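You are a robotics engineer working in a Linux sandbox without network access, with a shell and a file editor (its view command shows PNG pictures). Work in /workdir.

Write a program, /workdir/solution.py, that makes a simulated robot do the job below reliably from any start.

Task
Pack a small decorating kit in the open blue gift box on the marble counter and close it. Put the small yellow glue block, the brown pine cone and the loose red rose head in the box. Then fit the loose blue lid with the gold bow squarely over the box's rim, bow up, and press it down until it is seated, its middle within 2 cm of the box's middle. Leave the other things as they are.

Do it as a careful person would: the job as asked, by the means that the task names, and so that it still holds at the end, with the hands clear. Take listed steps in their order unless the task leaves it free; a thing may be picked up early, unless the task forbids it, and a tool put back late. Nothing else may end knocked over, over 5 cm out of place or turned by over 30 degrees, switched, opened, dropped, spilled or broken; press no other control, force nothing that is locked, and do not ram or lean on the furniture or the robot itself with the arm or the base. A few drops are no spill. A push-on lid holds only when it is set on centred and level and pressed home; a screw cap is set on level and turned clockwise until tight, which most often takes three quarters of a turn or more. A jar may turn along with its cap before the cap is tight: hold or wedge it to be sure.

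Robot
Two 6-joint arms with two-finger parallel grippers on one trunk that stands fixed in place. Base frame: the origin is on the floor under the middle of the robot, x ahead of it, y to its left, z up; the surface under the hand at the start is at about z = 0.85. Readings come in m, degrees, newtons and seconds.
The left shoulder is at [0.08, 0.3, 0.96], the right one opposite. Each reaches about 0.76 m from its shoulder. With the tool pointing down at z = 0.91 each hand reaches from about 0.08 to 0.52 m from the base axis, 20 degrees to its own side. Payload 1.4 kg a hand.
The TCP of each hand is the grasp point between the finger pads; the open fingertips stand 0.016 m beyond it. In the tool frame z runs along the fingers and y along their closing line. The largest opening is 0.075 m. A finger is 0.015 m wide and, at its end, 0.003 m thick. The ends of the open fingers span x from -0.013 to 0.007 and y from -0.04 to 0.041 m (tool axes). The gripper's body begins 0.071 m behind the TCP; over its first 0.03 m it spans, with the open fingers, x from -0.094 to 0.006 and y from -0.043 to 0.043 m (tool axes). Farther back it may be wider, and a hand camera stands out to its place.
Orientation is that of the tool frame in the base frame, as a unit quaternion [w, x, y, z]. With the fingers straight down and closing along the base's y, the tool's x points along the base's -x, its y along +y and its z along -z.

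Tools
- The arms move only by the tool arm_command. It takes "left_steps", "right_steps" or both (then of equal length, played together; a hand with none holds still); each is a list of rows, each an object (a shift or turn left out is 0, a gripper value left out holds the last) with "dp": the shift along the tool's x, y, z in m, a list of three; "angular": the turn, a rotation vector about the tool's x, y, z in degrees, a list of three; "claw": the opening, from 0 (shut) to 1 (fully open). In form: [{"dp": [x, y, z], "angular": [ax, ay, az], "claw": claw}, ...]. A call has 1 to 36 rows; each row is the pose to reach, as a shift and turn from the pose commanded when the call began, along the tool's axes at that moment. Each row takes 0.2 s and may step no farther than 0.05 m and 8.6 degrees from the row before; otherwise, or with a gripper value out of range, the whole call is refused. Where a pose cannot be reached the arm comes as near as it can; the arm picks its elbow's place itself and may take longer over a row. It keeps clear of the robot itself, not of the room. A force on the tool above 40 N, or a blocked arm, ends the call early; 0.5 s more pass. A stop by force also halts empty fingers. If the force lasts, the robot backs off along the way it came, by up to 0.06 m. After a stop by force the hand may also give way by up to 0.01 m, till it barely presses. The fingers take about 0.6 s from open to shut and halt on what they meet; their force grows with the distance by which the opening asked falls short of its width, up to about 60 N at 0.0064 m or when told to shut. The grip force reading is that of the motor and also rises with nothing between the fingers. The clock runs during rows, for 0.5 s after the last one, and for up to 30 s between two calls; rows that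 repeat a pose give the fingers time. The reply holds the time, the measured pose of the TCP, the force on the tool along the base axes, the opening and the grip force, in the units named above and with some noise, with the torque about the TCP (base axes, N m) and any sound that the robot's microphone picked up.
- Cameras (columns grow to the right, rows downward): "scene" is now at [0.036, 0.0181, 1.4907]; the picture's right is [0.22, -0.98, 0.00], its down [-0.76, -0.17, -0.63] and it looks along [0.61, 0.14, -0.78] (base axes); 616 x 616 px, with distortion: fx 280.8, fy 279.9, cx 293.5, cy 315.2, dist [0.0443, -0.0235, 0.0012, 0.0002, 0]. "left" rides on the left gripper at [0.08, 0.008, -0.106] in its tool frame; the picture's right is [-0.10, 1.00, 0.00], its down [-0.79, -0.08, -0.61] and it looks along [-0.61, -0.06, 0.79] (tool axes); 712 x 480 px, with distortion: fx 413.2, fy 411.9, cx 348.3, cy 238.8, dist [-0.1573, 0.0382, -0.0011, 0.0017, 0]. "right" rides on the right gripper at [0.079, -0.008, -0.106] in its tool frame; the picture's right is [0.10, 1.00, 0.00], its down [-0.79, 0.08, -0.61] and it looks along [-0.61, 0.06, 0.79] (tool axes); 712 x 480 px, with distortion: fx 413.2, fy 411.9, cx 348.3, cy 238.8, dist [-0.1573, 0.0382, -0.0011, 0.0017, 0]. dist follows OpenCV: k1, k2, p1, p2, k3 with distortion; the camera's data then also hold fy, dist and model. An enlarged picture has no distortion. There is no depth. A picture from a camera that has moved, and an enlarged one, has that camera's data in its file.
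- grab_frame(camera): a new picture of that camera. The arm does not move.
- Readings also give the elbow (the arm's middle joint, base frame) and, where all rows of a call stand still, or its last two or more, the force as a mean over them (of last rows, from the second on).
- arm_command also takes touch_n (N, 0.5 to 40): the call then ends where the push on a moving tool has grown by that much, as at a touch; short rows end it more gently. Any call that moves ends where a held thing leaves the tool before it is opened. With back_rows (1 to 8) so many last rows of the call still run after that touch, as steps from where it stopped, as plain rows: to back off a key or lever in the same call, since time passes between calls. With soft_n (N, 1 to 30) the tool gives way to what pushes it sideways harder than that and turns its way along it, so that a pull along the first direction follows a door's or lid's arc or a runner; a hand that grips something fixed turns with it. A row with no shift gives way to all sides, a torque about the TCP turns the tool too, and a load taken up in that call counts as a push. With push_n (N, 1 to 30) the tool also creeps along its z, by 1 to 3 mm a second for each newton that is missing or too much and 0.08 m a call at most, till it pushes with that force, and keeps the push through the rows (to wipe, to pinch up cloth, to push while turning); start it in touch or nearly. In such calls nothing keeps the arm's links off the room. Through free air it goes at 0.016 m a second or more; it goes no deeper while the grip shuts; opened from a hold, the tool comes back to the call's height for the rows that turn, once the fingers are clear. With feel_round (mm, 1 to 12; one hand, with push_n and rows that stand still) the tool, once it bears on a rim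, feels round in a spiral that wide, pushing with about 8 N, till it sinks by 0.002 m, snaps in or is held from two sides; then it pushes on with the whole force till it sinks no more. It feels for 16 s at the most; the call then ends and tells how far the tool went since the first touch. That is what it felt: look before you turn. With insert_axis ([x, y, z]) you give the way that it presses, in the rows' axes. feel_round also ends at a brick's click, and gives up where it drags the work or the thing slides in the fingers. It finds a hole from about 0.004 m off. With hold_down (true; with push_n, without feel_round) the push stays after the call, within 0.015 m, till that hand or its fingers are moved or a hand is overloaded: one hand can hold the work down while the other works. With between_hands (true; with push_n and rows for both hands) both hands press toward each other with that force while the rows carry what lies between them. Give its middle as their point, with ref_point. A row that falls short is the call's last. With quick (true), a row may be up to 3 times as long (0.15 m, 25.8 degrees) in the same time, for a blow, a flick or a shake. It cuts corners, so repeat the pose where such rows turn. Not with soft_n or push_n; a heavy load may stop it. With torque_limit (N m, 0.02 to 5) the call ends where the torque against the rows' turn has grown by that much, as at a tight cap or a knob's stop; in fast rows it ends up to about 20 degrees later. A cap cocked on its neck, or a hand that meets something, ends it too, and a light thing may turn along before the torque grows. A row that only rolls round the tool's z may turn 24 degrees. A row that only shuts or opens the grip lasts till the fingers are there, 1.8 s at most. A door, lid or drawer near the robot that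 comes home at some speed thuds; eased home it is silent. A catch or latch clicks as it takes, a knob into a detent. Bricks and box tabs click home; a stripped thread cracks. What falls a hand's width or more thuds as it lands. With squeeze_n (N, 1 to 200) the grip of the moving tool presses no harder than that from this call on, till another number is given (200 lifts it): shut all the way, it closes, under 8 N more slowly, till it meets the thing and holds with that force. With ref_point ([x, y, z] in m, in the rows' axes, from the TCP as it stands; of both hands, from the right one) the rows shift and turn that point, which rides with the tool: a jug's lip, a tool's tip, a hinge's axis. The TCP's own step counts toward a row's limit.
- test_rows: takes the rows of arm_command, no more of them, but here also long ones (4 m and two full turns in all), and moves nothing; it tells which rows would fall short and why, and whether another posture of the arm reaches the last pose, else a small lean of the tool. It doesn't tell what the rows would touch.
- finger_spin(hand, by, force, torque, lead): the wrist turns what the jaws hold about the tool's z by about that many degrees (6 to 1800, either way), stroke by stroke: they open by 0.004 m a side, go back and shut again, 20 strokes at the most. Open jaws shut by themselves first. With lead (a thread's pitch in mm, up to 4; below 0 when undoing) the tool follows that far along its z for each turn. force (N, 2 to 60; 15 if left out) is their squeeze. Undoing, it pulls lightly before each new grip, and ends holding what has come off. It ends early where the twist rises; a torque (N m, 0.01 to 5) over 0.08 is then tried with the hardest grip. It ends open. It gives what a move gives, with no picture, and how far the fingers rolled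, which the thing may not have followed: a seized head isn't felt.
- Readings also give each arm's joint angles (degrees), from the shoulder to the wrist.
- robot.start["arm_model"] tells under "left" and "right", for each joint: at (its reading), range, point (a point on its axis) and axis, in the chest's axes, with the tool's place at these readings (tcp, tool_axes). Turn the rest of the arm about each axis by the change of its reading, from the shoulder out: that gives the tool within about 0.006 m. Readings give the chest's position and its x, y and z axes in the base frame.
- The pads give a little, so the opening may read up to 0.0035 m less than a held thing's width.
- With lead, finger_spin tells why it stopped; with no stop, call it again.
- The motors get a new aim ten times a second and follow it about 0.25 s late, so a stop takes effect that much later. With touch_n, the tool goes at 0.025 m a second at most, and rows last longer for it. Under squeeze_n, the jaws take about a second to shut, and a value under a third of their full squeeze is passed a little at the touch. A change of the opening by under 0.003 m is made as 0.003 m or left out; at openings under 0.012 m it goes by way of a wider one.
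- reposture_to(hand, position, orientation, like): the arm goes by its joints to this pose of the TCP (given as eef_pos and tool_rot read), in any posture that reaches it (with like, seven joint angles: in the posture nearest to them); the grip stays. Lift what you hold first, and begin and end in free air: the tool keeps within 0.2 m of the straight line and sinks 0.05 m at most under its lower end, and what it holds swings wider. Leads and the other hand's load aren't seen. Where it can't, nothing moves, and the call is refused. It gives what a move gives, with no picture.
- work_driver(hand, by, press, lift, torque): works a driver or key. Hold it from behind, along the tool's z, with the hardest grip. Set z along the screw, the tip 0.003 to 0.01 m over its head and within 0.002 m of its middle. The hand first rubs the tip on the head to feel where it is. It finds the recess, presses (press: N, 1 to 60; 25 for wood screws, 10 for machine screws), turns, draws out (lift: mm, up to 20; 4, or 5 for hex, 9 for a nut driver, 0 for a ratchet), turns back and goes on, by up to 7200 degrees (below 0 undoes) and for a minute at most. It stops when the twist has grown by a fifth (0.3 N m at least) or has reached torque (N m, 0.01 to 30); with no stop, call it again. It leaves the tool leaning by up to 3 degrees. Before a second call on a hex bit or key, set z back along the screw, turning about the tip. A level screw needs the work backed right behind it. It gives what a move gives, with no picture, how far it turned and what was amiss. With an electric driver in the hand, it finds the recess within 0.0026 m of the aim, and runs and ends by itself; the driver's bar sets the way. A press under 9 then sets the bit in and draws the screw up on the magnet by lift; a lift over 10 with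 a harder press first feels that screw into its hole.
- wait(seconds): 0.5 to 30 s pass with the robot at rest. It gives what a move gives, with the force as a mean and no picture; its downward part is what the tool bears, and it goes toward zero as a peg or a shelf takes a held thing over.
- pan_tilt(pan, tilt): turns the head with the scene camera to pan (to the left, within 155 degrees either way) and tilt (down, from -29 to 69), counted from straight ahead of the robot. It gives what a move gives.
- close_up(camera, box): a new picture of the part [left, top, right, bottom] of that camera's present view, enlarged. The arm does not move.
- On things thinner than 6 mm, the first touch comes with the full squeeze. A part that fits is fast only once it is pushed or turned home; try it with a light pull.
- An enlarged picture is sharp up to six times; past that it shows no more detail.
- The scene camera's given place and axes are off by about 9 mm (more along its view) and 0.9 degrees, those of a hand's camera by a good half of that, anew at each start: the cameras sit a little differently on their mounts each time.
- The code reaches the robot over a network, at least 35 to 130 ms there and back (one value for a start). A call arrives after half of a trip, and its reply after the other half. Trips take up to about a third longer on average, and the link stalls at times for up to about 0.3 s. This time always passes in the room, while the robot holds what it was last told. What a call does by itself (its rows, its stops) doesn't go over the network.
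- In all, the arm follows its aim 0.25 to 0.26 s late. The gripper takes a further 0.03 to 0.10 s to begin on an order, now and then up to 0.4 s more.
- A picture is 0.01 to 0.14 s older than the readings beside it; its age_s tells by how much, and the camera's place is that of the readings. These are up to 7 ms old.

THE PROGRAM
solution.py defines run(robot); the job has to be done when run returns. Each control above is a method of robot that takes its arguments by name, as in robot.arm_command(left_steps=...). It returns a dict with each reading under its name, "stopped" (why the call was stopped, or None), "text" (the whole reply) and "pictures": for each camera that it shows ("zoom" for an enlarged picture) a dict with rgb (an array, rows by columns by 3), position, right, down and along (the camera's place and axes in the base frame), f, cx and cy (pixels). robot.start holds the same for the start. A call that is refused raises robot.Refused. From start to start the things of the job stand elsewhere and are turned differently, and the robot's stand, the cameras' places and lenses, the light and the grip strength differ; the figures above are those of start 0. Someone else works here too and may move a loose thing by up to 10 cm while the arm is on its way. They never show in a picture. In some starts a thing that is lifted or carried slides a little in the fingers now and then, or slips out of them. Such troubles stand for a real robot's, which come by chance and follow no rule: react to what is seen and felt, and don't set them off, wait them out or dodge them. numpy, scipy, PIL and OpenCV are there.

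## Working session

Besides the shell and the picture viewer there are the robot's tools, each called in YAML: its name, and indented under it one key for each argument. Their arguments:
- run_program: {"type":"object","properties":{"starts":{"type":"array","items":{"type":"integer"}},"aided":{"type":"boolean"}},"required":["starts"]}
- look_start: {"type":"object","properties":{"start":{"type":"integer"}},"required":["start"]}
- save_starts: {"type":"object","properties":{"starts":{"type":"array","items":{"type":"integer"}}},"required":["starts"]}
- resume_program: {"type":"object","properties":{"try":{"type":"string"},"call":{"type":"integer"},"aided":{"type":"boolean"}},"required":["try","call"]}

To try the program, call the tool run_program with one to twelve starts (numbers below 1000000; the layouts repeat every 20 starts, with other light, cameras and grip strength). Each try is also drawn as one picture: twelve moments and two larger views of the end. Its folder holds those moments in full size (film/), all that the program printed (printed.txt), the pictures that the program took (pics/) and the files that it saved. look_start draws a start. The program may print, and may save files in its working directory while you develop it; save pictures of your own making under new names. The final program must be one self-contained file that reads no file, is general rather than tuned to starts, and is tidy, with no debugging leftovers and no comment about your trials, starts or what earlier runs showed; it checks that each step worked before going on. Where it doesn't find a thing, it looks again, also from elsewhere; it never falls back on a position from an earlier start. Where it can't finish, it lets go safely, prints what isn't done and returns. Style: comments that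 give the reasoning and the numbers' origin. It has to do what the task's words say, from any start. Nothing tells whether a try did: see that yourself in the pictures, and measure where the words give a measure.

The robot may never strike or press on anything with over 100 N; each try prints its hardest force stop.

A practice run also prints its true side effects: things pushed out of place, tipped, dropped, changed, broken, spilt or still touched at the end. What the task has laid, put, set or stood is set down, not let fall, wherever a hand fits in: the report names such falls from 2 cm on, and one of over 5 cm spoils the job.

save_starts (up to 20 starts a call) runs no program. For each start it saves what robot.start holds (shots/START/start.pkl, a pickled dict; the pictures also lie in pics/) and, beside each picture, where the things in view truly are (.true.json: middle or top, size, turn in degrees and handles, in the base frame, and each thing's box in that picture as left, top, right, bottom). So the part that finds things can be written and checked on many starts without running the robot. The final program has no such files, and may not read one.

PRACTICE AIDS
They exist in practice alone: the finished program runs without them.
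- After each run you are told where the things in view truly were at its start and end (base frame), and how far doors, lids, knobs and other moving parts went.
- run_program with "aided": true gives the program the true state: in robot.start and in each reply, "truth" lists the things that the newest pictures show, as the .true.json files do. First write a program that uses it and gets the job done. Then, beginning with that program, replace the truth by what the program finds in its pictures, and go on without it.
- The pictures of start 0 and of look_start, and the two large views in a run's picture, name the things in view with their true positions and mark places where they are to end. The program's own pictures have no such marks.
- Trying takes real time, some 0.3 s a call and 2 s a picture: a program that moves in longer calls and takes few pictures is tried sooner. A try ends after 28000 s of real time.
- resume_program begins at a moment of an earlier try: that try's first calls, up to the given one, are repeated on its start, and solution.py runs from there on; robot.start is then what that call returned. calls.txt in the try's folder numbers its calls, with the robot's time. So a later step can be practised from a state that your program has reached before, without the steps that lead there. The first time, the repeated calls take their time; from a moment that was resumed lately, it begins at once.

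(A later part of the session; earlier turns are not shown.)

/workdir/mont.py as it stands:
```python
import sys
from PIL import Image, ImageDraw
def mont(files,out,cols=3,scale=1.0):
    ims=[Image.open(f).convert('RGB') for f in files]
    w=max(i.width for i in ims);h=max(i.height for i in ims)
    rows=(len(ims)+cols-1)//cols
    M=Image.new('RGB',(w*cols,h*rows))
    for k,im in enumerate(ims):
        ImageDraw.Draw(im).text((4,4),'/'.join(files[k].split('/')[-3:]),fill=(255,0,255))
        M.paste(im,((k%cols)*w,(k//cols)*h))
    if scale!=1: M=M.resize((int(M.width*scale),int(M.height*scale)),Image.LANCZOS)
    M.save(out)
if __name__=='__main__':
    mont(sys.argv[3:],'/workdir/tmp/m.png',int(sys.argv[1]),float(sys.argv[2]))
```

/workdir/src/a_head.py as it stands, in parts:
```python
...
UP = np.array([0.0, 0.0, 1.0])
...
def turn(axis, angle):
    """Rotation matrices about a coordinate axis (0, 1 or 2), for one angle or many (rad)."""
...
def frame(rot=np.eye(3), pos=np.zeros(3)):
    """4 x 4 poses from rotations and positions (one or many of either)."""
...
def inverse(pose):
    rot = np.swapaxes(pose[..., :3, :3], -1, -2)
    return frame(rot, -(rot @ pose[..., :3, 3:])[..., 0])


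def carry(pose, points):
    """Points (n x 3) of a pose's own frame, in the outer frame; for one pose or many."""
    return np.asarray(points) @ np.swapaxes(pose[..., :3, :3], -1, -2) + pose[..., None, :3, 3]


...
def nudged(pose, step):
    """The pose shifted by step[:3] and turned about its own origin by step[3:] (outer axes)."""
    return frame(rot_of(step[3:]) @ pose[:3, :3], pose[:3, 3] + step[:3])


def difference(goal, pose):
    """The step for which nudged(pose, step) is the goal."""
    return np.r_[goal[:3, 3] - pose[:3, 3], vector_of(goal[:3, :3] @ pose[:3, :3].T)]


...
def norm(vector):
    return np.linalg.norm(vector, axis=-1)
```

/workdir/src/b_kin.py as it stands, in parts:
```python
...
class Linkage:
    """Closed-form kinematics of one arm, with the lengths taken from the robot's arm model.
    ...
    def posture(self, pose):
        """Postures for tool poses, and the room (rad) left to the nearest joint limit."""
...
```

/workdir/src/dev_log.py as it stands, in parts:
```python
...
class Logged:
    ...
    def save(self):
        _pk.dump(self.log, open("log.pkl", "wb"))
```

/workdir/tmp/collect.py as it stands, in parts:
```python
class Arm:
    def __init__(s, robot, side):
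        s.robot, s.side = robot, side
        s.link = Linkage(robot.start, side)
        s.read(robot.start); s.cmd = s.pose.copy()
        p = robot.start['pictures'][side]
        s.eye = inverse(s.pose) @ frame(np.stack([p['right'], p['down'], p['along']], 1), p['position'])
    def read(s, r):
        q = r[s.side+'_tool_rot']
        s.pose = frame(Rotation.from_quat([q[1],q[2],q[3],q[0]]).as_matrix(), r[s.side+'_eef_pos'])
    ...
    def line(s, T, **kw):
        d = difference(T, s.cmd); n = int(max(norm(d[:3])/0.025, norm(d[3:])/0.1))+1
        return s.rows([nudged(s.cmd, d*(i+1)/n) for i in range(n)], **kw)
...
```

```bash
cd /workdir; cat > src/c_vis.py <<'EOF'


# ---------------------------------------------------------------- pictures

TABLE = 0.85
BOX_HALF, BOX_WALL, BOX_HIGH = 0.065, 0.002, 0.097
LID_HALF, LID_HIGH, LID_ROUND, RIBBON_HALF = 0.069, 0.027, 0.003, 0.008
SIDES = np.array([[1.0, 0, 0], [0, 1, 0], [-1, 0, 0], [0, -1, 0]])


class View:
    """A picture with its lens; `pose` is the camera's (x right, y down, z along)."""

    def __init__(self, picture, pose=None):
        self.rgb = np.asarray(picture["rgb"], np.float32)[..., :3]
        self.focal = np.array([picture["f"], picture.get("fy", picture["f"])])
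        self.centre = np.array([picture["cx"], picture["cy"]])
        self.lens = np.array(picture.get("dist", np.zeros(5)), float)
        self.told = camera_pose(picture)
        self.pose = self.told if pose is None else pose
        red, green, blue = np.moveaxis(cv2.GaussianBlur(self.rgb, (0, 0), 0.8), -1, 0)
        self.cool = blue - red
        self.blue = np.clip(((blue - red) / (blue + red + 20) - 0.02) / 0.12, 0, 1)
        self.hidden = np.zeros(red.shape, np.float32)

    def project(self, points, pose=None):
        """Pixels of points; those behind or far beside the camera land outside the picture."""
        pose = self.pose if pose is None else pose
        local = (np.asarray(points) - pose[:3, 3]) @ pose[:3, :3]
        x, y = np.moveaxis(local[..., :2] / np.maximum(local[..., 2:], 1e-3), -1, 0)
        k1, k2, p1, p2 = self.lens[:4]
        r2 = np.minimum(x * x + y * y, 3.0)
        gain = 1 + k1 * r2 + k2 * r2 * r2
        bent = np.stack([x * gain + 2 * p1 * x * y + p2 * (r2 + 2 * x * x),
                         y * gain + p1 * (r2 + 2 * y * y) + 2 * p2 * x * y], -1)
        return bent * self.focal + self.centre

    def rays(self, pixels):
        """Unit directions through pixels (n x 2)."""
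        matrix = np.array([[self.focal[0], 0, self.centre[0]],
                           [0, self.focal[1], self.centre[1]], [0, 0, 1]])
        flat = cv2.undistortPointsIter(np.reshape(pixels, (-1, 1, 2)).astype(float), matrix,
                                       self.lens, None, None, (3, 30, 1e-8))[:, 0]
        rays = np.c_[flat, np.ones(len(flat))] @ self.pose[:3, :3].T
        return rays / norm(rays)[:, None]

    def on_level(self, pixels, height):
        """Where the rays through pixels meet a level plane."""
        rays, eye = self.rays(pixels), self.pose[:3, 3]
        return eye + rays * ((height - eye[2]) / np.minimum(rays[:, 2], -1e-3))[:, None]

    def sample(self, layer, pixels, outside=0.0):
        pixels = np.asarray(pixels, np.float32)
        flat = pixels.reshape(-1, 2)
        padded = np.resize(flat, (-(-len(flat) // 4096), 4096, 2))   # OpenCV limits a map's sides
        values = cv2.remap(layer, padded, None, cv2.INTER_LINEAR,
                           borderMode=cv2.BORDER_CONSTANT, borderValue=outside)
        return values.ravel()[:len(flat)].reshape(pixels.shape[:-1])


def camera_pose(picture):
    axes = np.stack([picture["right"], picture["down"], picture["along"]], 1)
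    return frame(Rotation.from_matrix(axes).as_matrix(), picture["position"])


def along(first, last, inward, count, radius=0.0, eye=None):
    """Samples of a straight edge: rows of point, direction and way to the blue side.

    A rounded edge is given by its axis; its outline lies one radius off it as the eye sees it.
    """
    points = first + np.linspace(0.06, 0.94, count)[:, None] * (last - first)
    way = (last - first) / norm(last - first)
    if radius:
        out = np.cross(way, points - eye)
        out *= (-np.sign(out @ inward) / norm(out))[:, None]
        points = points + radius * out
    return np.c_[points, np.tile(np.r_[way, inward], (count, 1))]


def box_edges(eye):
    """The edges of the open box where its blue ends, seen from an eye in the box's frame."""
    facing = SIDES @ eye > BOX_HALF
    rows, inner = [], BOX_HALF - BOX_WALL
    for k, out in enumerate(SIDES):
        side, top = SIDES[(k + 1) % 4], BOX_HIGH * UP
        if eye[2] > BOX_HIGH:
            rows.append(along(inner * (out - side) + top, inner * (out + side) + top, out, 24))
        if facing[k]:
            rows.append(along(BOX_HALF * (out - side), BOX_HALF * (out + side), UP, 16))
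        else:
            rows.append(along(BOX_HALF * (out - side) + top, BOX_HALF * (out + side) + top,
                              -out, 24))
        if facing[k] != facing[(k + 1) % 4]:
            corner = (BOX_HALF - BOX_WALL) * (out + side)
            rows.append(along(corner, corner + top, -(out + side), 18, BOX_WALL, eye))
    return np.concatenate(rows)


def lid_edges(eye):
    """The same for the lid. Its ribbon runs along its x, the loops of its bow along its y."""
    facing = SIDES @ eye > LID_HALF
    rows, core, top = [], LID_HALF - LID_ROUND, (LID_HIGH - LID_ROUND) * UP
    for k, out in enumerate(SIDES):
        side = SIDES[(k + 1) % 4]
        if facing[k]:
            edge = along(core * (out - side) + LID_LOW * UP + (LID_ROUND - LID_LOW) * out,
                         core * (out + side) + LID_LOW * UP + (LID_ROUND - LID_LOW) * out,
                         UP - out, 28, LID_LOW, eye)
        else:
            edge = along(core * (out - side) + top, core * (out + side) + top,
                         -out - UP, 28, LID_ROUND, eye)
        rows.append(edge[abs(edge[:, 1]) > RIBBON_HALF + 0.003])
        if facing[k] != facing[(k + 1) % 4]:
            corner = core * (out + side)
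            rows.append(along(corner + 0.003 * UP, corner + top, -(out + side), 6, LID_ROUND, eye))
    for end in SIDES[::2]:
        for out in SIDES[1::2]:
            start = RIBBON_HALF * out + RIBBON_TOP * UP
            rows.append(along(start + 0.02 * end, start + core * end, out, 8))
    return np.concatenate(rows)


LID_LOW = 0.001
RIBBON_TOP = 0.0275


def outline(view, edges, pose):
    """Model edges in a view: points of the model, pixels, and normals toward the blue."""
    rows = edges(carry(inverse(pose), [view.pose[:3, 3]])[0])
    points = rows[:, :3]
    pixels, ahead, inward = (view.project(carry(pose, points + 0.001 * step))
                             for step in (0, rows[:, 3:6], rows[:, 6:]))
    normals = (ahead - pixels)[:, ::-1] * [1, -1]
    normals *= (np.sign(np.sum(normals * (inward - pixels), 1)) / (norm(normals) + 1e-9))[:, None]
    return points, pixels, normals


def match_edges(view, edges, pose, reach):
    """Looks up to `reach` pixels to either side of each model edge for the end of the blue.

    Gives the model points that found it, the pixels where, the normals, and how many were in view.
    """
    points, pixels, normals = outline(view, edges, pose)
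    seen = view.sample(view.hidden, pixels, 1.0) < 0.1
    points, pixels, normals = points[seen], pixels[seen], normals[seen]
    if not len(points):
        return points, pixels, normals, 0
    steps = np.arange(-reach - 1.5, reach + 1.6, 0.5)
    track = pixels[:, None] + steps[:, None] * normals[:, None]
    cool = sum(view.sample(view.cool, track + side * normals[:, None, ::-1] * [1, -1], np.nan)
               for side in (-1.5, 0, 1.5)) / 3
    rise = np.nan_to_num(cool[:, 4:] - cool[:, :-4])
    rise[view.sample(view.hidden, track[:, 2:-2], 1.0) > 0.1] = 0
    best = np.argmax((rise * (1 - 0.4 * (steps[2:-2] / reach) ** 2))[:, 1:-1], 1) + 1
    before, peak, after = (rise[np.arange(len(best)), best + k] for k in (-1, 0, 1))
    good = (peak > 10) & (peak >= np.maximum(before, after))
    offset = steps[best + 2] + 0.25 * (before - after) / np.minimum(before - 2 * peak + after, -1e-6)
    found = pixels + offset[:, None] * normals
    return points[good], found[good], normals[good], len(points)
EOF
cat > tmp/lib.py <<'EOF'
import glob,json,pickle,os,re
from PIL import Image
for f in ('a_head','b_kin','c_vis'): exec(open(f'/workdir/src/{f}.py').read())
np.set_printoptions(suppress=True,linewidth=200,precision=2)
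def loadpic(path):
    p=json.load(open(path[:-4]+'.json')); p['rgb']=np.array(Image.open(path).convert('RGB')); return p
def loadrun(d):
    log=pickle.load(open(d+'/log.pkl','rb'))
    files=sorted(glob.glob(d+'/pics/*.png')); files=[f for f in files if not os.path.basename(f).startswith('000')]
    it=iter(files); out=[]; last={}
    for name,kw,r in log:
        for k,v in r.items():
            if k.startswith(('left_','right_')): last[k]=v
        if name in('grab_frame','close_up'):
            out.append(dict(file=next(it),cam=kw['camera'],kind=name,reply=r,state=dict(last),pic=list(r['pictures'].values())[0]))
    return log,out
def getpic(e):
    p=dict(e['pic']); p['rgb']=np.array(Image.open(e['file']).convert('RGB')); return p
def toolpose(r,h):
    q=r[h+'_tool_rot']; return frame(Rotation.from_quat([q[1],q[2],q[3],q[0]]).as_matrix(),r[h+'_eef_pos'])
def truepose(t): return frame(turn(2,np.radians(t['yaw'])),[t['centre'][0],t['centre'][1],0.85])
def draw(view,items,found=None):
    im=view.rgb.astype(np.uint8).copy()
    for edges,pose in items:
        _,px,n=outline(view,edges,pose)
        for p in px: cv2.circle(im,(int(p[0]*16),int(p[1]*16)),18,(255,0,255),-1,cv2.LINE_AA,4)
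    return im
def sheet(ims,cols,scale=1,out='/workdir/tmp/m.png'):
    w=max(i.shape[1] for i in ims);h=max(i.shape[0] for i in ims)
    M=np.zeros((h*((len(ims)+cols-1)//cols),w*cols,3),np.uint8)
    for k,i in enumerate(ims): M[k//cols*h:k//cols*h+i.shape[0],k%cols*w:k%cols*w+i.shape[1]]=i
    if scale!=1: M=cv2.resize(M,None,fx=scale,fy=scale,interpolation=cv2.INTER_AREA if scale<1 else cv2.INTER_CUBIC)
    Image.fromarray(M).save(out)
EOF
cat > tmp/t4.py <<'EOF'
exec(open('/workdir/tmp/lib.py').read())
def coarse(v,edges,pose,R=60):
    _,px,n=outline(v,edges,pose); c=px.mean(0); best=(-1e9,)
    g=np.stack(np.meshgrid(*[np.arange(-R,R+1,3.)]*2),-1).reshape(-1,2)
    for a in np.radians([-6,-3,0,3,6]):
        M=turn(2,a)[:2,:2]; p=(px-c)@M.T+c
        P=p[None]+g[:,None]
        s=(v.sample(v.blue,P+4*n)-v.sample(v.blue,P-4*n)).sum(1)
        if s.max()>best[0]: best=(s.max(),p+g[s.argmax()])
    pts=outline(v,edges,pose)[0]
    r=least_squares(lambda x:np.r_[(v.project(carry(nudged(pose,x),pts))-best[1]).ravel()/10,x[:3]/.02,x[3:]/.03],np.zeros(6))
    return nudged(pose,r.x)
def fit(v,edges,pose):
    for reach in (12,8,5,3,2,2):
        pts,f,n,tot=match_edges(v,edges,pose,reach)
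        fun=lambda x:np.r_[((v.project(carry(nudged(pose,x),pts))-f)*n).sum(1),x[:3]/.02,x[3:]/.05]
        r=least_squares(fun,np.zeros(6),loss='cauchy',f_scale=reach/4,x_scale=[.001]*3+[.01]*3)
        pose=nudged(pose,r.x)
    res=r.fun[:-6]
    return pose,np.median(abs(res)),(abs(res)<1).sum()/tot
if __name__=='__main__':
  out=[];ims=[]
  for s in (0,10,17):
    log,pics=loadrun(f'/workdir/runs/003_start{s}')
    tr={t['name']:t for t in log[0][2]['truth']}; nz=0;cnt={'left':0,'right':0}
    for e in pics:
        if e['kind']=='close_up':
            nz+=1
            if nz>2: continue
            nm='box lid' if nz==1 else 'gift box'
        elif e['cam']=='scene': continue
        else:
            cnt[e['cam']]+=1; nm='box lid' if e['cam']=='left' and cnt['left']<=8 else 'gift box'
            if e['state'][e['cam']+'_width']<0.07: continue
        v=View(getpic(e)); ed=lid_edges if nm=='box lid' else box_edges
        if e['cam']!='scene':
            dark=(v.rgb.max(2)<75)&(v.blue<.3); v.hidden=cv2.dilate(cv2.morphologyEx(dark.astype(np.uint8),cv2.MORPH_OPEN,np.ones((7,7))),np.ones((9,9))).astype(np.float32)
        T0=truepose(tr[nm])
        if nm=='box lid': T0=T0@frame(turn(2,np.pi/2))
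        T,med,inl=fit(v,ed,coarse(v,ed,T0))
        C=T0@inverse(T)@v.pose
        if e['cam']=='scene': d=difference(C,v.pose)
        else:
            H=toolpose(e['state'],e['cam']); Ht=T0@inverse(T)@H; d=difference(Ht,H); po=Linkage(log[0][2],e['cam']).posture(H)[0]
        print(s,os.path.basename(e['file']),nm[-3:],'%.2f %.2f'%(med,inl),(d[:3]*1000).round(1),np.degrees(d[3:]).round(1),*(('tool',np.degrees(H[:3,:3].T@d[3:]).round(1),np.degrees(po).round(0)) if e['cam']!='scene' else ()))
        out.append((s,e,nm,T,T0,med,inl))
        if s==17: ims.append(draw(v,[(ed,T)]))
  pickle.dump(out,open('/workdir/tmp/fits.pkl','wb'))
  sheet(ims[:2]+ims[3:13:3]+ims[13::3],3,.75)
EOF
python3 tmp/t4.py
```

```text
0 008_zoom.png lid 0.06 0.60 [25.9 11.5  3.8] [-0.   0.9 -0.8]
0 009_zoom.png box 0.23 0.72 [19.   5.7  2.6] [ 0.3  0.5 -1. ]
0 012_left.png lid 0.10 0.59 [-3.7 -1.5 -8.2] [ 0.5  2.  -1.1] tool [ 1.9 -0.1  1.4] [ -4.  16.  81.  13.   6. -96.]
0 015_left.png lid 0.09 0.78 [ 0.3  7.1 -6.3] [-0.6  4.1 -1.7] tool [0.5 4.1 1.9] [-7.  6. 80. 13.  7. 14.]
0 017_left.png lid 0.05 0.74 [  1.1  -2.5 -14.2] [ 0.   3.9 -1.2] tool [-4.   0.3  0.2] [  5. -19.  83.  32. -14.  90.]
0 026_left.png lid 0.05 0.65 [  4.9  -5.7 -13.2] [-0.5  4.3 -1.6] tool [ 3.9 -2.1  1. ] [   6.   -7.   85.   28.   -5. -109.]
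0 030_left.png lid 0.05 0.62 [ 2.9 -2.2 -7.6] [-0.6  4.1 -1.3] tool [ 4.2 -0.2  1.1] [  4.  19.  73.  11.  -1. -85.]
0 032_left.png lid 0.08 0.56 [ 0.7 -1.1 -8.7] [-0.2  3.8 -1.2] tool [3.4 1.6 1.2] [  2.   4.  84.  18.   0. -58.]
0 035_left.png box 0.13 0.68 [ 7.2  5.2 -9.9] [ 4.2  3.7 -1.4] tool [5.  0.5 2.7] [-39. -11.  81.  34.  11. -84.]
0 037_left.png box 0.18 0.69 [ 1.6  8.2 -3.5] [ 1.7  3.7 -1.7] tool [-0.4  4.4  0.3] [-21.   3.  76.  17. -19.   9.]
0 040_left.png box 0.22 0.74 [ 7.8  8.4 -7.4] [ 4.4  3.4 -1.4] tool [4.6 1.4 3.1] [-45.  10.  83.  22.  17. -74.]
0 044_left.png box 0.26 0.71 [ 0.4  6.4 -5.2] [ 1.9  3.5 -1.3] tool [-1.7  3.8 -0.1] [-20.  -2.  79.  20. -22.  23.]
0 050_right.png box 0.21 0.60 [10.7 -0.8 -3.6] [-1.3  2.5 -3.2] tool [1.7 2.  3.4] [ 38.   7.  79.  24.   5. -23.]
0 052_right.png box 0.16 0.71 [  6.8  -9.2 -11.8] [-0.9  2.9 -3. ] tool [ 2.3 -0.5  3.6] [  37.   23.   78.   20.    9. -101.]
0 055_right.png box 0.18 0.46 [12.3 -1.9 -2.5] [-0.5  1.8 -3. ] tool [1.3 2.1 2.5] [ 57.   0.  86.  25. -21. -28.]
0 063_right.png box 0.15 0.56 [ 5.7  5.7 -2.5] [-2.3  2.3 -3.6] tool [1.9 2.1 4. ] [28. 14. 74. 16. 17.  2.]
0 067_right.png box 0.13 0.55 [-3.1  6.4 -5.2] [-1.1  2.  -3.3] tool [-1.4  1.7  3.4] [29. 10. 81. 26. 12. 82.]
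0 069_right.png box 0.20 0.59 [ -2.6   4.6 -11.3] [-0.8  1.4 -3.2] tool [-2.1  0.9  2.7] [ 46.  10.  87.  29. -10.  96.]
0 072_right.png box 0.16 0.55 [13.5 -4.3 -3.5] [-1.   1.9 -3.3] tool [2.1 1.6 2.9] [ 55.  11.  75.  19. -14. -50.]
0 074_right.png box 0.18 0.56 [11.1 -8.4 -7.8] [-0.6  2.7 -2.9] tool [2.7 0.  3. ] [ 52.   3.  85.  30. -10. -91.]
10 008_zoom.png lid 0.09 0.69 [12.9 -2.1  3.3] [0.2 0.8 0.7]
10 009_zoom.png box 0.18 0.71 [1.8 2.4 2.3] [ 0.2  0.3 -0.2]
10 012_left.png lid 0.07 0.68 [-2.7  5.3 -2.7] [0.4 0.7 0.2] tool [-0.8  0.1 -0.2] [ -4.  10.  84.  26. -20.  52.]
10 014_left.png lid 0.06 0.67 [-4.5  2.6 -2. ] [0.8 0.4 0.3] tool [-0.7 -0.5 -0.2] [ -7.  37.  70.  15. -16.  66.]
10 017_left.png lid 0.07 0.66 [-4.9 -0.8 -3.5] [1.2 0.4 0.5] tool [-0.5 -1.2 -0.1] [-12.  23.  85.  24.  -8.  96.]
10 025_left.png lid 0.04 0.67 [-5.8 -4.6 -1.4] [ 1.2 -0.   0. ] tool [ 0.3 -1.2  0.3] [ -9.  43.  68.  16. -13. 115.]
10 030_left.png lid 0.06 0.78 [ 0.5 -2.6  2.3] [1.2 0.2 0.5] tool [0.3 1.2 0.3] [-14.   5.  86.  34.   7. -85.]
10 032_left.png lid 0.08 0.64 [-1.7  5.4 -0.1] [ 0.5  0.8 -0.1] tool [-0.7  0.7  0.1] [-10.   9.  83.  25.  -8.  29.]
10 035_left.png box 0.13 0.49 [-3.4  6.4  1.8] [ 1.   0.3 -0.5] tool [-0.8  0.3  0.8] [-45.  28.  71.  20.   9.  52.]
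10 037_left.png box 0.18 0.45 [-0.6  6.2  3.2] [ 1.4  0.3 -0.1] tool [-0.9  0.8  0.8] [-49.  16.  80.  22.  18.  18.]
10 039_left.png box 0.16 0.45 [-4.7  6.2  1.9] [ 1.   0.2 -0.7] tool [-0.7  0.3  1.1] [-45.  28.  77.  21.  12.  43.]
10 043_left.png box 0.19 0.49 [-1.7  7.1  3.2] [ 0.9  0.3 -0.4] tool [-0.5  0.4  0.8] [-52.  31.  71.  16.  21.  37.]
10 048_right.png box 0.17 0.44 [ 3.2 -0.4  1.9] [-0.1 -1.2 -0.9] tool [ 0.5 -1.4  0.3] [ 18.  15.  81.  20.  19. -12.]
10 051_right.png box 0.19 0.42 [-6.   6.7 10. ] [-1.2 -2.  -1. ] tool [ 0.8  2.2 -0.8] [ 15.  -8.  92.  42.  18. 106.]
10 054_right.png box 0.14 0.55 [ 1.1 -0.8  2.7] [ 0.6 -1.4 -1. ] tool [-1.3 -0.9  0.8] [ 32.  21.  76.  21.   3. -76.]
10 062_right.png box 0.12 0.42 [2.4 1.7 3.8] [ 0.9 -1.1 -0.9] tool [-0.4 -1.1  1.2] [ 39.  26.  76.  17. -12. -32.]
10 066_right.png box 0.17 0.60 [ 0.5 10.   4.2] [-0.3 -1.5 -1. ] tool [1.6 0.  0.8] [ 34.  25.  65.  16. -10.  37.]
10 069_right.png box 0.15 0.47 [3.7 1.8 3.7] [ 0.7 -1.1 -0.8] tool [-0.4 -1.2  0.9] [ 39.  23.  70.  16.  -9. -34.]
10 071_right.png box 0.14 0.40 [-1.8  5.2  7. ] [-1.4 -2.1 -0.3] tool [ 1.3  1.9 -1.1] [10. 26. 77. 18. 27. 96.]
10 074_right.png box 0.23 0.69 [-0.3 -1.6  1.3] [ 0.8 -1.5 -1.1] tool [-1.8  0.2  0.7] [  31.   14.   73.   27.    8. -113.]
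17 008_zoom.png lid 0.06 0.74 [17.8  1.9 -8.5] [ 0.5 -0.7 -0.6]
17 009_zoom.png box 0.20 0.60 [ 9.9 -8.4 -3. ] [ 0.5 -0.9  0.2]
17 012_left.png lid 0.11 0.62 [ 5.5  2.8 -3. ] [ 1.3  0.9 -0.6] tool [-0.6  1.2  1.1] [-22.  41.  64.  18.  13.  -4.]
17 014_left.png lid 0.07 0.62 [ 5.   2.1 -3.6] [ 1.4  1.  -0.7] tool [-0.6  1.3  1.1] [-19.  41.  67.  19.   8.  -5.]
17 017_left.png lid 0.05 0.73 [-1.3 -0.5 -9.6] [ 1.7  0.5 -0.5] tool [-1.3 -0.8  1. ] [-16.  34.  75.  24.  -4.  73.]
17 025_left.png lid 0.12 0.65 [ 5.4  2.9 -5.2] [ 1.1  1.2 -0.9] tool [-0.4  1.5  0.9] [ -8.  30.  75.  21. -10.  -5.]
17 029_left.png lid 0.07 0.75 [ 7.   2.7 -1.1] [ 0.9  1.  -0.6] tool [0.8 0.6 1.1] [-22.  33.  75.  25.  18. -60.]
17 031_left.png lid 0.06 0.67 [ 7.3  0.2 -3.5] [ 0.8  1.  -0.6] tool [0.9 0.4 1. ] [-16.  13.  87.  36.   9. -69.]
17 034_left.png box 0.15 0.70 [ 2.5 -4.1 -1. ] [2.1 0.3 0.5] tool [1.7 1.1 0.7] [ -32.   48.   72.   37.    6. -108.]
17 036_left.png box 0.22 0.76 [ 2.  -6.8  0.3] [2.1 0.7 0.1] tool [1.9 0.6 1.1] [ -31.   31.   82.   42.    6. -107.]
17 038_left.png box 0.14 0.59 [ 3.2 -1.4  0.2] [1.9 0.7 0.1] tool [0.3 1.9 0.7] [-27.  37.  71.  34.  -1. -47.]
17 042_left.png box 0.13 0.63 [2.9 0.3 1.9] [2.  0.4 0.1] tool [-0.5  1.7  1.1] [-39.  44.  66.  29.  20. -26.]
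17 047_right.png box 0.12 0.59 [ 0.7  1.5 -5.4] [-1.2 -0.3  1.2] tool [ 0.   0.1 -1.7] [23. 17. 82. 42. -6. 96.]
17 050_right.png box 0.13 0.50 [ 1.8  4.4 -5.3] [-1.2 -0.   1. ] tool [ 0.1  0.4 -1.5] [ 31.  34.  68.  29. -19.  54.]
17 052_right.png box 0.13 0.64 [10.  -0.7 -0.5] [-0.1  0.5  1.7] tool [ 0.5  0.9 -1.4] [ 27.  39.  66.  30.  -1. -92.]
17 060_right.png box 0.19 0.59 [10.5 -2.2 -0.4] [-0.2  0.6  1.2] tool [ 0.6  0.7 -1. ] [ 29.  30.  78.  33.  -4. -90.]
17 064_right.png box 0.15 0.45 [ 1.6  9.1 -3.4] [-1.3 -0.2  1.2] tool [ 0.4  0.4 -1.6] [25. 34. 73. 29. -5. 19.]
17 066_right.png box 0.19 0.53 [ 2.1  8.4 -4.7] [-1.5 -0.   0.9] tool [ 0.6  0.4 -1.6] [ 35.  34.  71.  25. -23.  12.]
17 069_right.png box 0.15 0.43 [ 1.4  8.3 -4.1] [-1.3  0.1  0.8] tool [ 0.4  0.5 -1.4] [ 33.  35.  72.  27. -22.  22.]
17 071_right.png box 0.14 0.56 [-0.5  2.7 -7.1] [-1.1 -0.3  1.4] tool [ 0.1  0.1 -1.8] [ 28.  29.  84.  36. -12.  88.]
```

View /workdir/tmp/m.png

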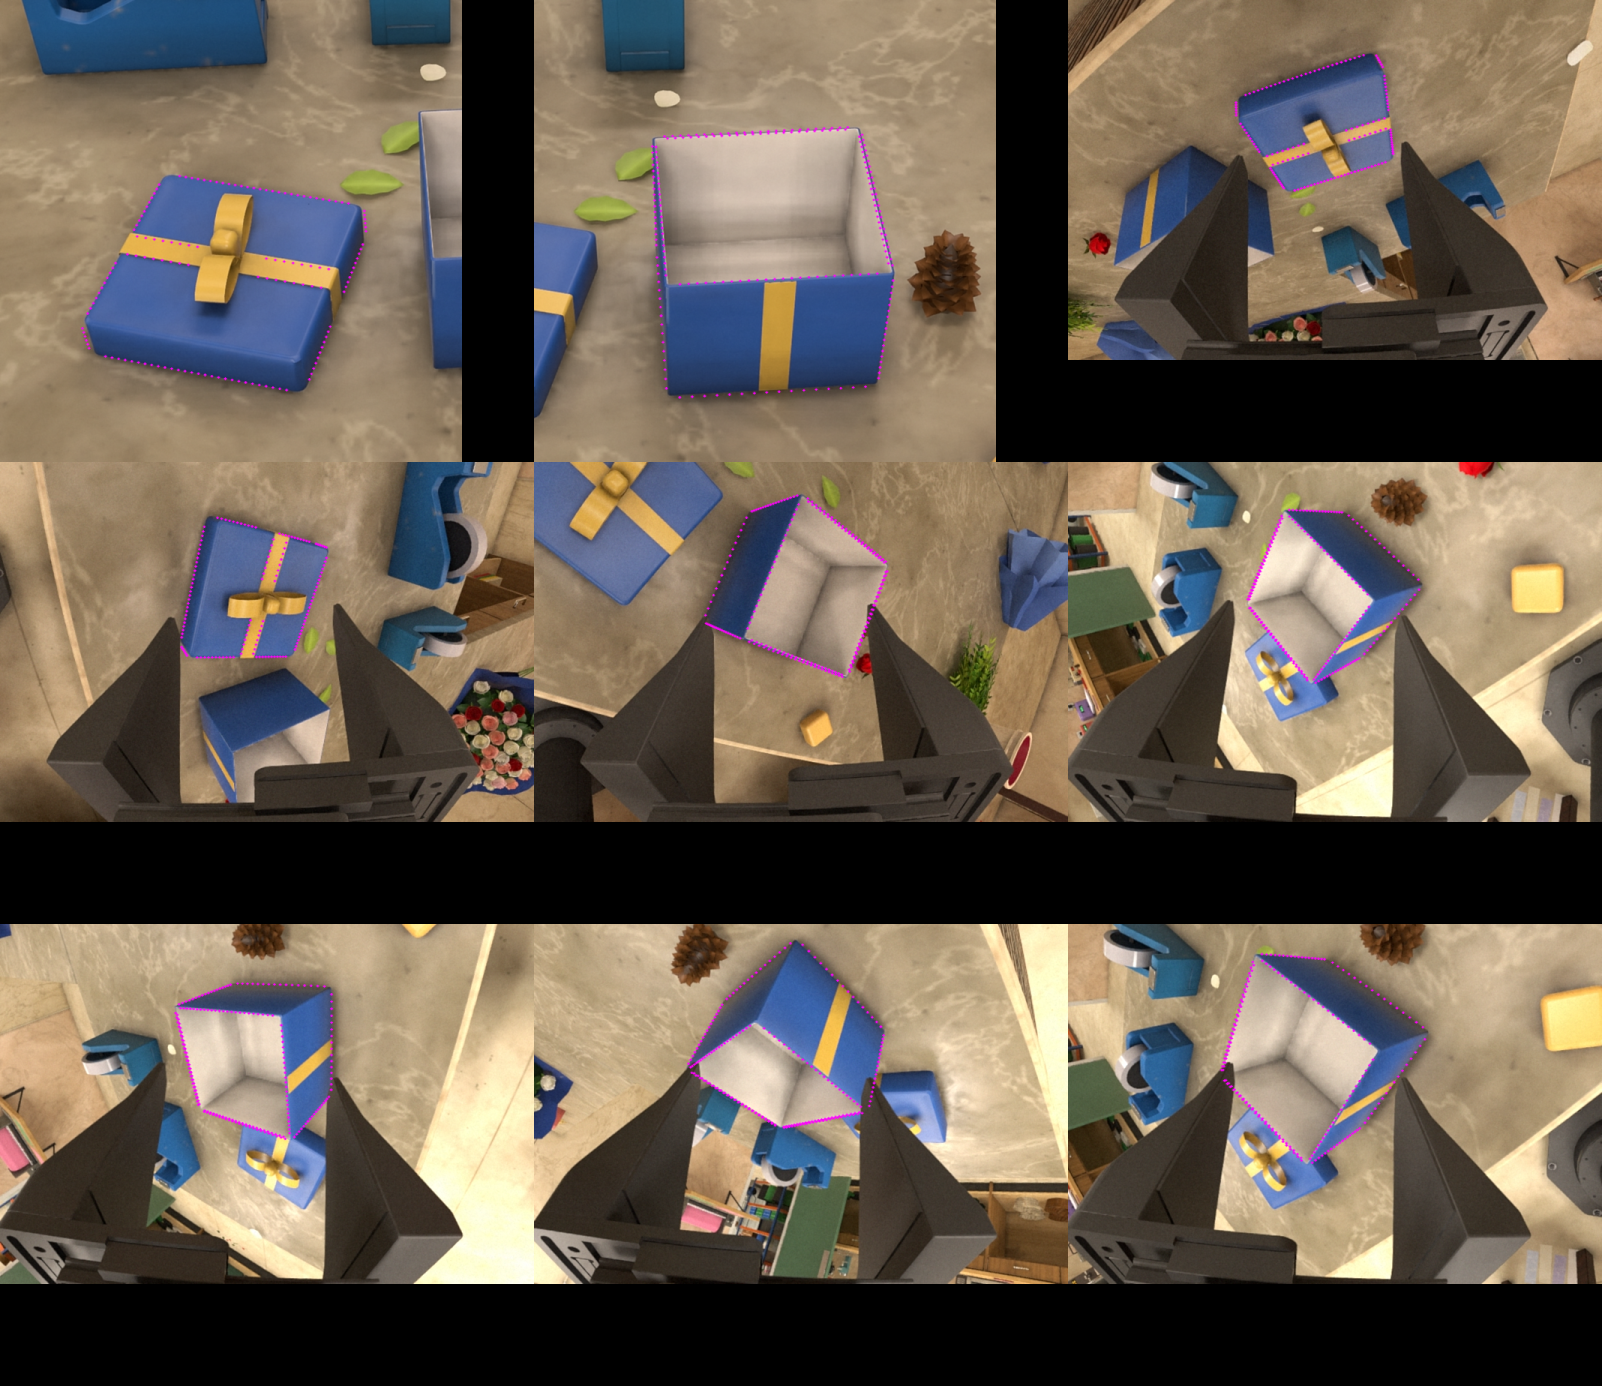

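```bash
cd /workdir; cat > tmp/t5.py <<'EOF'
__name__='x'
exec(open('/workdir/tmp/t4.py').read())
fits=pickle.load(open('/workdir/tmp/fits.pkl','rb'))
G=globals(); BOX_HALF=0.0655; LID_HALF=0.0695; BIAS=0.; RIBBON_HALF=0.009
for nm,ed,names in (('box lid',lid_edges,['LID_HIGH','LID_ROUND','LID_LOW','RIBBON_HALF','RIBBON_TOP']),('gift box',box_edges,['BOX_WALL','BOX_HIGH'])):
  for subset in ('all','zoom'):
    V=[]
    for s,e,n_,T,T0,_,_ in fits:
        if n_!=nm or (subset=='zoom' and e['cam']!='scene'): continue
        v=View(getpic(e))
        if e['cam']!='scene':
            dark=(v.rgb.max(2)<75)&(v.blue<.3); v.hidden=cv2.dilate(cv2.morphologyEx(dark.astype(np.uint8),cv2.MORPH_OPEN,np.ones((7,7))),np.ones((9,9))).astype(np.float32)
        V.append([v,T])
    bias=0
    for it,reach in enumerate((6,6,5,4,3,3,2,2,2)):
        k=len(names)+1; H=np.zeros((k,k)); g=np.zeros(k); keep=[]; allr=[]
        for v,T in V:
            P,px,N=outline(v,ed,T); pts,f,n,tot=match_edges(v,ed,T,reach)
            idx=np.array([np.argmin(norm(P-p)) for p in pts])
            res=lambda T:((outline(v,ed,T)[1][idx]-f)*n).sum(1)+bias
            r=res(T); J=[]
            def res2(T): return ((v.project(carry(T,pts))-f)*n).sum(1)+bias
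            for a in range(6): J.append((res2(nudged(T,np.eye(6)[a]*1e-6))-r)/1e-6)
            for a in names:
                G[a]+=1e-7; J.append((res(T)-r)/1e-7); G[a]-=1e-7
            J.append(np.ones(len(r)))
            J=np.array(J).T; w=1/(1+(r/(reach/4))**2); A=J.T@(J*w[:,None]); b=J.T@(w*r)
            Ai=np.linalg.inv(A[:6,:6]); H+=A[6:,6:]-A[6:,:6]@Ai@A[:6,6:]; g+=b[6:]-A[6:,:6]@Ai@b[:6]; keep.append((Ai,A,b)); allr.append((np.median(abs(r)),(abs(r)<1).sum()/tot))
        d=-np.linalg.solve(H+np.diag([1e5]*(k-1)+[1]),g)
        for a,x in zip(names,d): G[a]+=x
        bias+=d[-1]
        for e,(Ai,A,b) in zip(V,keep): e[1]=nudged(e[1],-Ai@(b[:6]+A[:6,6:]@d))
    print(nm,subset,{a:round(G[a]*1000,2) for a in names},'bias',round(bias,2),np.mean(allr,0))
    if nm=='gift box':
        for v,T in V[:3]:
            pts,f,n,tot=match_edges(v,ed,T,4); r=((v.project(carry(T,pts))-f)*n).sum(1)
            m=abs(pts[:,:2]).max(1)
            print([ (k_,int(s.sum()),round(float(np.median(r[s])),2)) for k_,s in (('bottom',pts[:,2]<.001),('inner',(pts[:,2]>BOX_HIGH-.001)&(m<BOX_HALF-.0005)),('outer',(pts[:,2]>BOX_HIGH-.001)&(m>BOX_HALF-.0005)),('vert',(pts[:,2]>.002)&(pts[:,2]<BOX_HIGH-.002)))])
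EOF
python3 tmp/t5.py
```

```text
box lid all {'LID_HIGH': np.float64(36.54), 'LID_ROUND': np.float64(8.04), 'LID_LOW': np.float64(6.3), 'RIBBON_HALF': np.float64(8.97), 'RIBBON_TOP': np.float64(33.99)} bias 0.12 [0.08 0.79]Traceback (most recent call last):
  File "/workdir/tmp/t5.py", line 28, in <module>
    Ai=np.linalg.inv(A[:6,:6]); H+=A[6:,6:]-A[6:,:6]@Ai@A[:6,6:]; g+=b[6:]-A[6:,:6]@Ai@b[:6]; keep.append((Ai,A,b)); allr.append((np.median(abs(r)),(abs(r)<1).sum()/tot))
    ainv = _umath_linalg.inv(a, signature=signature)
    raise LinAlgError("Singular matrix")
numpy.linalg.LinAlgError: Singular matrix
```

```bash
cd /workdir; cat > tmp/t6.py <<'EOF'
exec(open('/workdir/tmp/lib.py').read())
log,pics=loadrun('/workdir/runs/003_start17')
ims=[]
for e in pics:
    if os.path.basename(e['file']) in('017_left.png','021_left.png','060_right.png','057_right.png'):
        v=View(getpic(e)); h=e['cam']; H=toolpose(e['state'],h); w=e['state'][h+'_width']; print(e['file'],w,(inverse(H)@v.pose)[:3,3]*1000)
        im=(255*(v.rgb/255)**0.55).astype(np.uint8)
        for sg in(-1,1):
            for p in ([0.007,sg*w/2,0.016],[-0.008,sg*w/2,0.016],[0,sg*w/2,0],[0.006,sg*w/2,-0.071],[0.006,sg*(w/2+0.02),-0.071],[-0.05,sg*(w/2),-0.071]):
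                u=v.project(carry(H,[p]))[0]; cv2.circle(im,(int(u[0]),int(u[1])),2,(255,0,255),-1)
        for x in range(0,712,50): cv2.putText(im,str(x),(x,12),0,0.35,(0,255,255)); cv2.line(im,(x,0),(x,6),(0,255,255))
        for y in range(0,480,50): cv2.putText(im,str(y),(8,y+4),0,0.35,(0,255,255)); cv2.line(im,(0,y),(6,y),(0,255,255))
        ims.append(im)
sheet(ims,2,1.3)
EOF
python3 tmp/t6.py
```

```text
/workdir/runs/003_start17/pics/017_left.png 0.075 [  79.03    7.7  -107.42]
/workdir/runs/003_start17/pics/021_left.png 0.0 [  79.67    7.86 -106.67]
/workdir/runs/003_start17/pics/057_right.png 0.0 [  80.81   -8.69 -105.94]
/workdir/runs/003_start17/pics/060_right.png 0.075 [  81.15   -8.6  -105.8 ]
```

View /workdir/tmp/m.png

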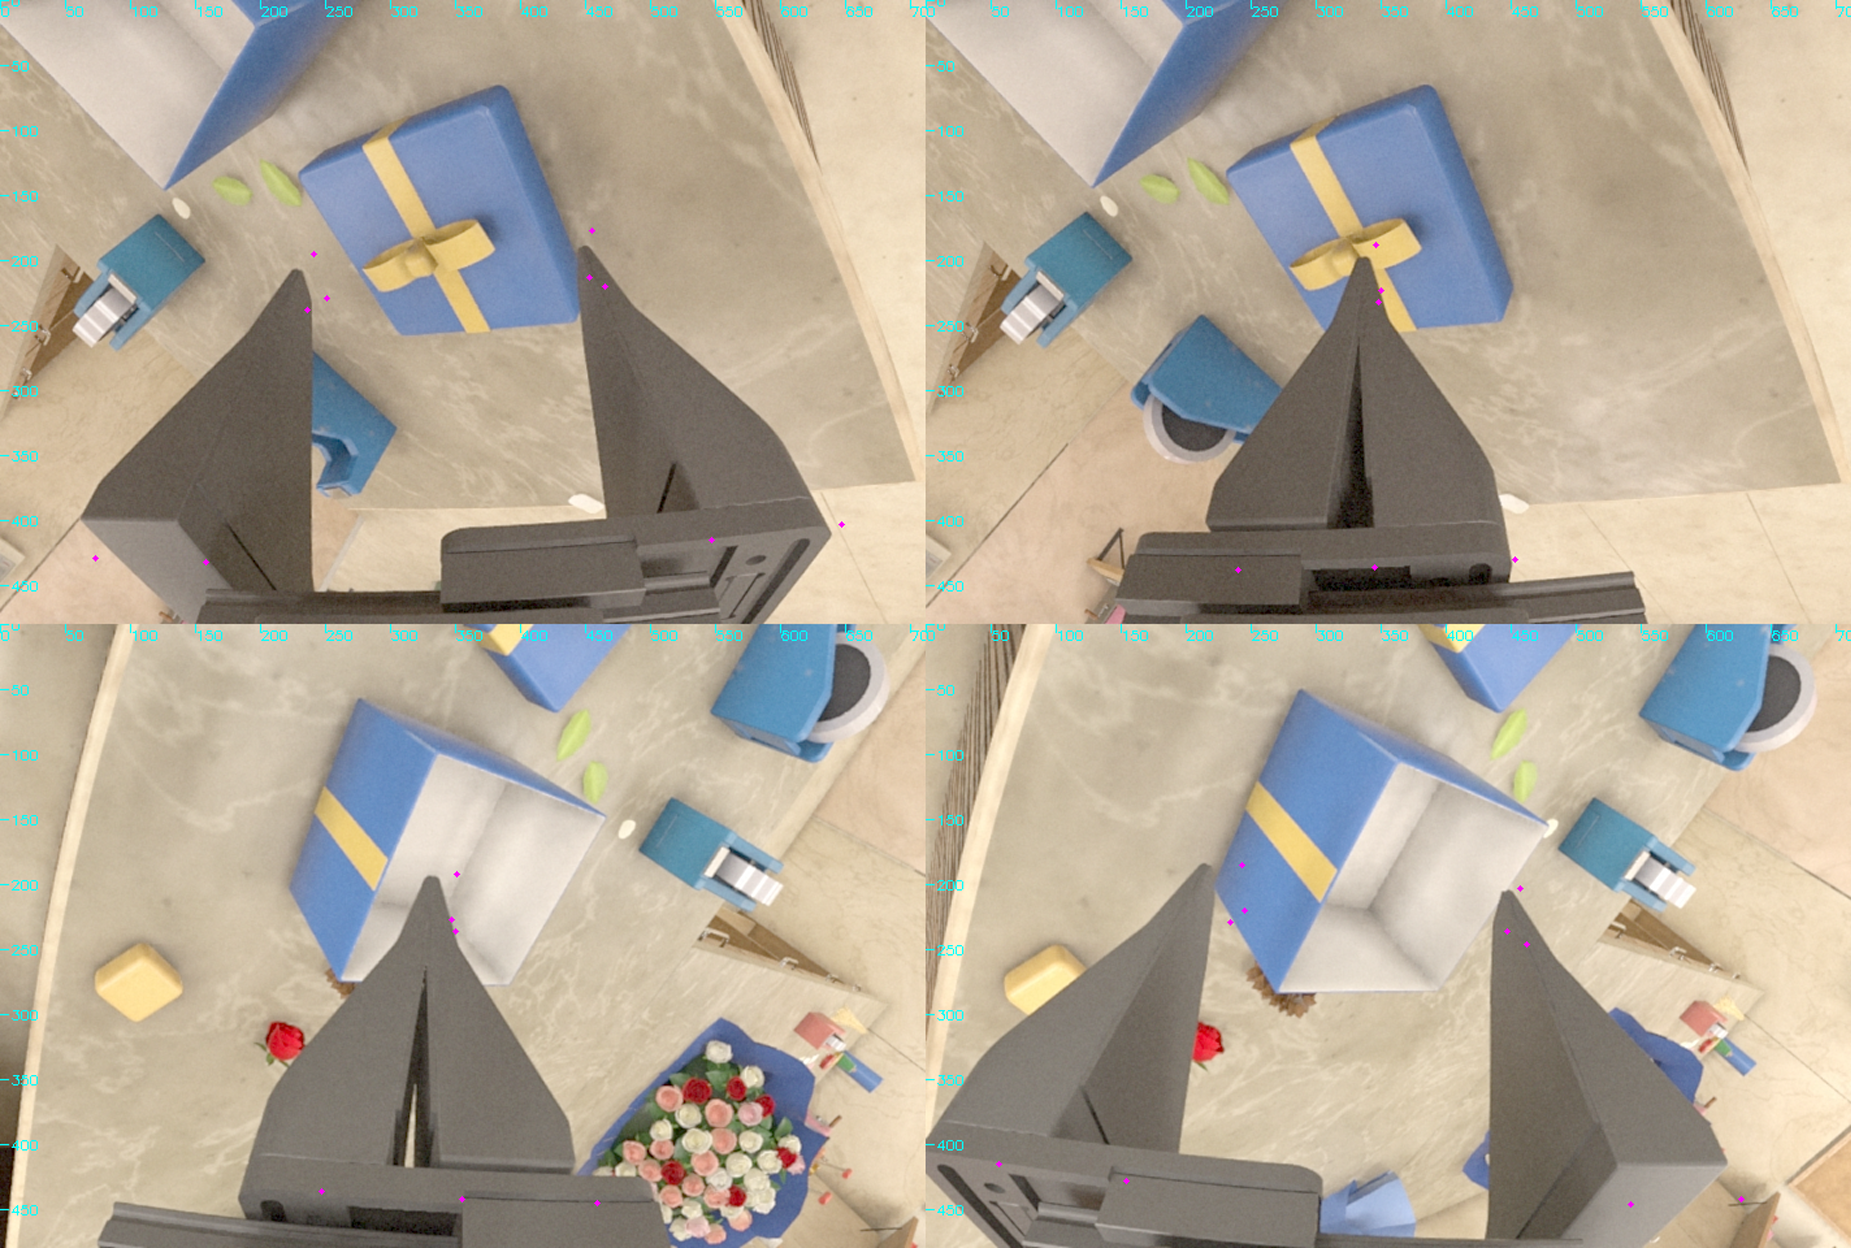

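```bash
cd /workdir; cat > tmp/t7.py <<'EOF'
exec(open('/workdir/tmp/lib.py').read())
log,pics=loadrun('/workdir/runs/003_start17')
st=log[0][2]
def tri(h,pairs):
    v=View(st['pictures'][h]|{'rgb':np.zeros((480,712,3))}); v.pose=inverse(toolpose(st,h))@v.told
    out=[]
    for nm,a,b,sg in pairs:
        r=least_squares(lambda p:np.r_[v.project(p+[0,sg*0.0375,0])-a,v.project(p)-b],[0,0,-0.03])
        out.append(r.x); print(h,nm,(r.x*1000).round(1),r.fun.round(1))
A=lambda x,y:np.array([x,y])/1.3
tri('left',[('tipL',A(298,270),A(1358-926,258),-1),('tipR',A(584,247),A(1366-926,257),1),('knee',A(100,482),A(1213-926,489),-1),('outer',A(82,518),A(1206-926,524),-1),('inner',A(178,519),A(1327-926,525),-1),('bend',A(268,322),A(1335-926,314),-1),('kneeR',A(781,435),A(1493-926,470),1),('rackR',A(831,535),A(1513-926,570),1)])
tri('right',[('tipL',A(1206-926,864-624),A(427,877-624),-1),('tipR',A(1507-926,891-624),A(436,877-624),1),('outer',A(1727-926,1163-624),A(574,1168-624),1),('knee',A(1713-926,1129-624),A(571,1135-624),1)])
EOF
python3 tmp/t7.py; cd runs/003_start0; python3 /workdir/mont.py 3 1 $(ls pics/*zoom.png | tail -n 3)  $(ls ../003_start10/pics/*zoom.png | tail -n 3)
```

```text
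left tipL [ 3.3 -5.1 16. ] [-0.  -0.1  0.   0.1]
left tipR [ 5.4 -2.6 12.4] [-0.  -0.6  0.   0.6]
left knee [  4.7 -27.7 -55.1] [-0.   3.2 -0.1 -3. ]
left outer [  5.7 -26.8 -62.9] [-0.   1.4 -0.  -1.3]
left inner [  6.2  -7.1 -63.5] [-0.   3.4 -0.1 -3.1]
left bend [ -2.5 -11.1   0.1] [ 0.1  1.1 -0.1 -1.1]
left kneeR [  3.8  19.8 -52.8] [ 0.6  5.6 -0.4 -5.5]
left rackR [  2.7  20.1 -70.8] [ 0.4  3.  -0.2 -2.9]
right tipL [ 9.1 -6.3 10.3] [-0.   0.7  0.1 -0.7]
right tipR [ 9.2 -4.   9.6] [ 0.1 -0.6 -0.1  0.6]
right outer [ 10.6  17.7 -67.6] [ 0.   1.3  0.  -1.2]
right knee [ 10.2  18.3 -61.5] [ 0.   2.9  0.1 -2.7]
```

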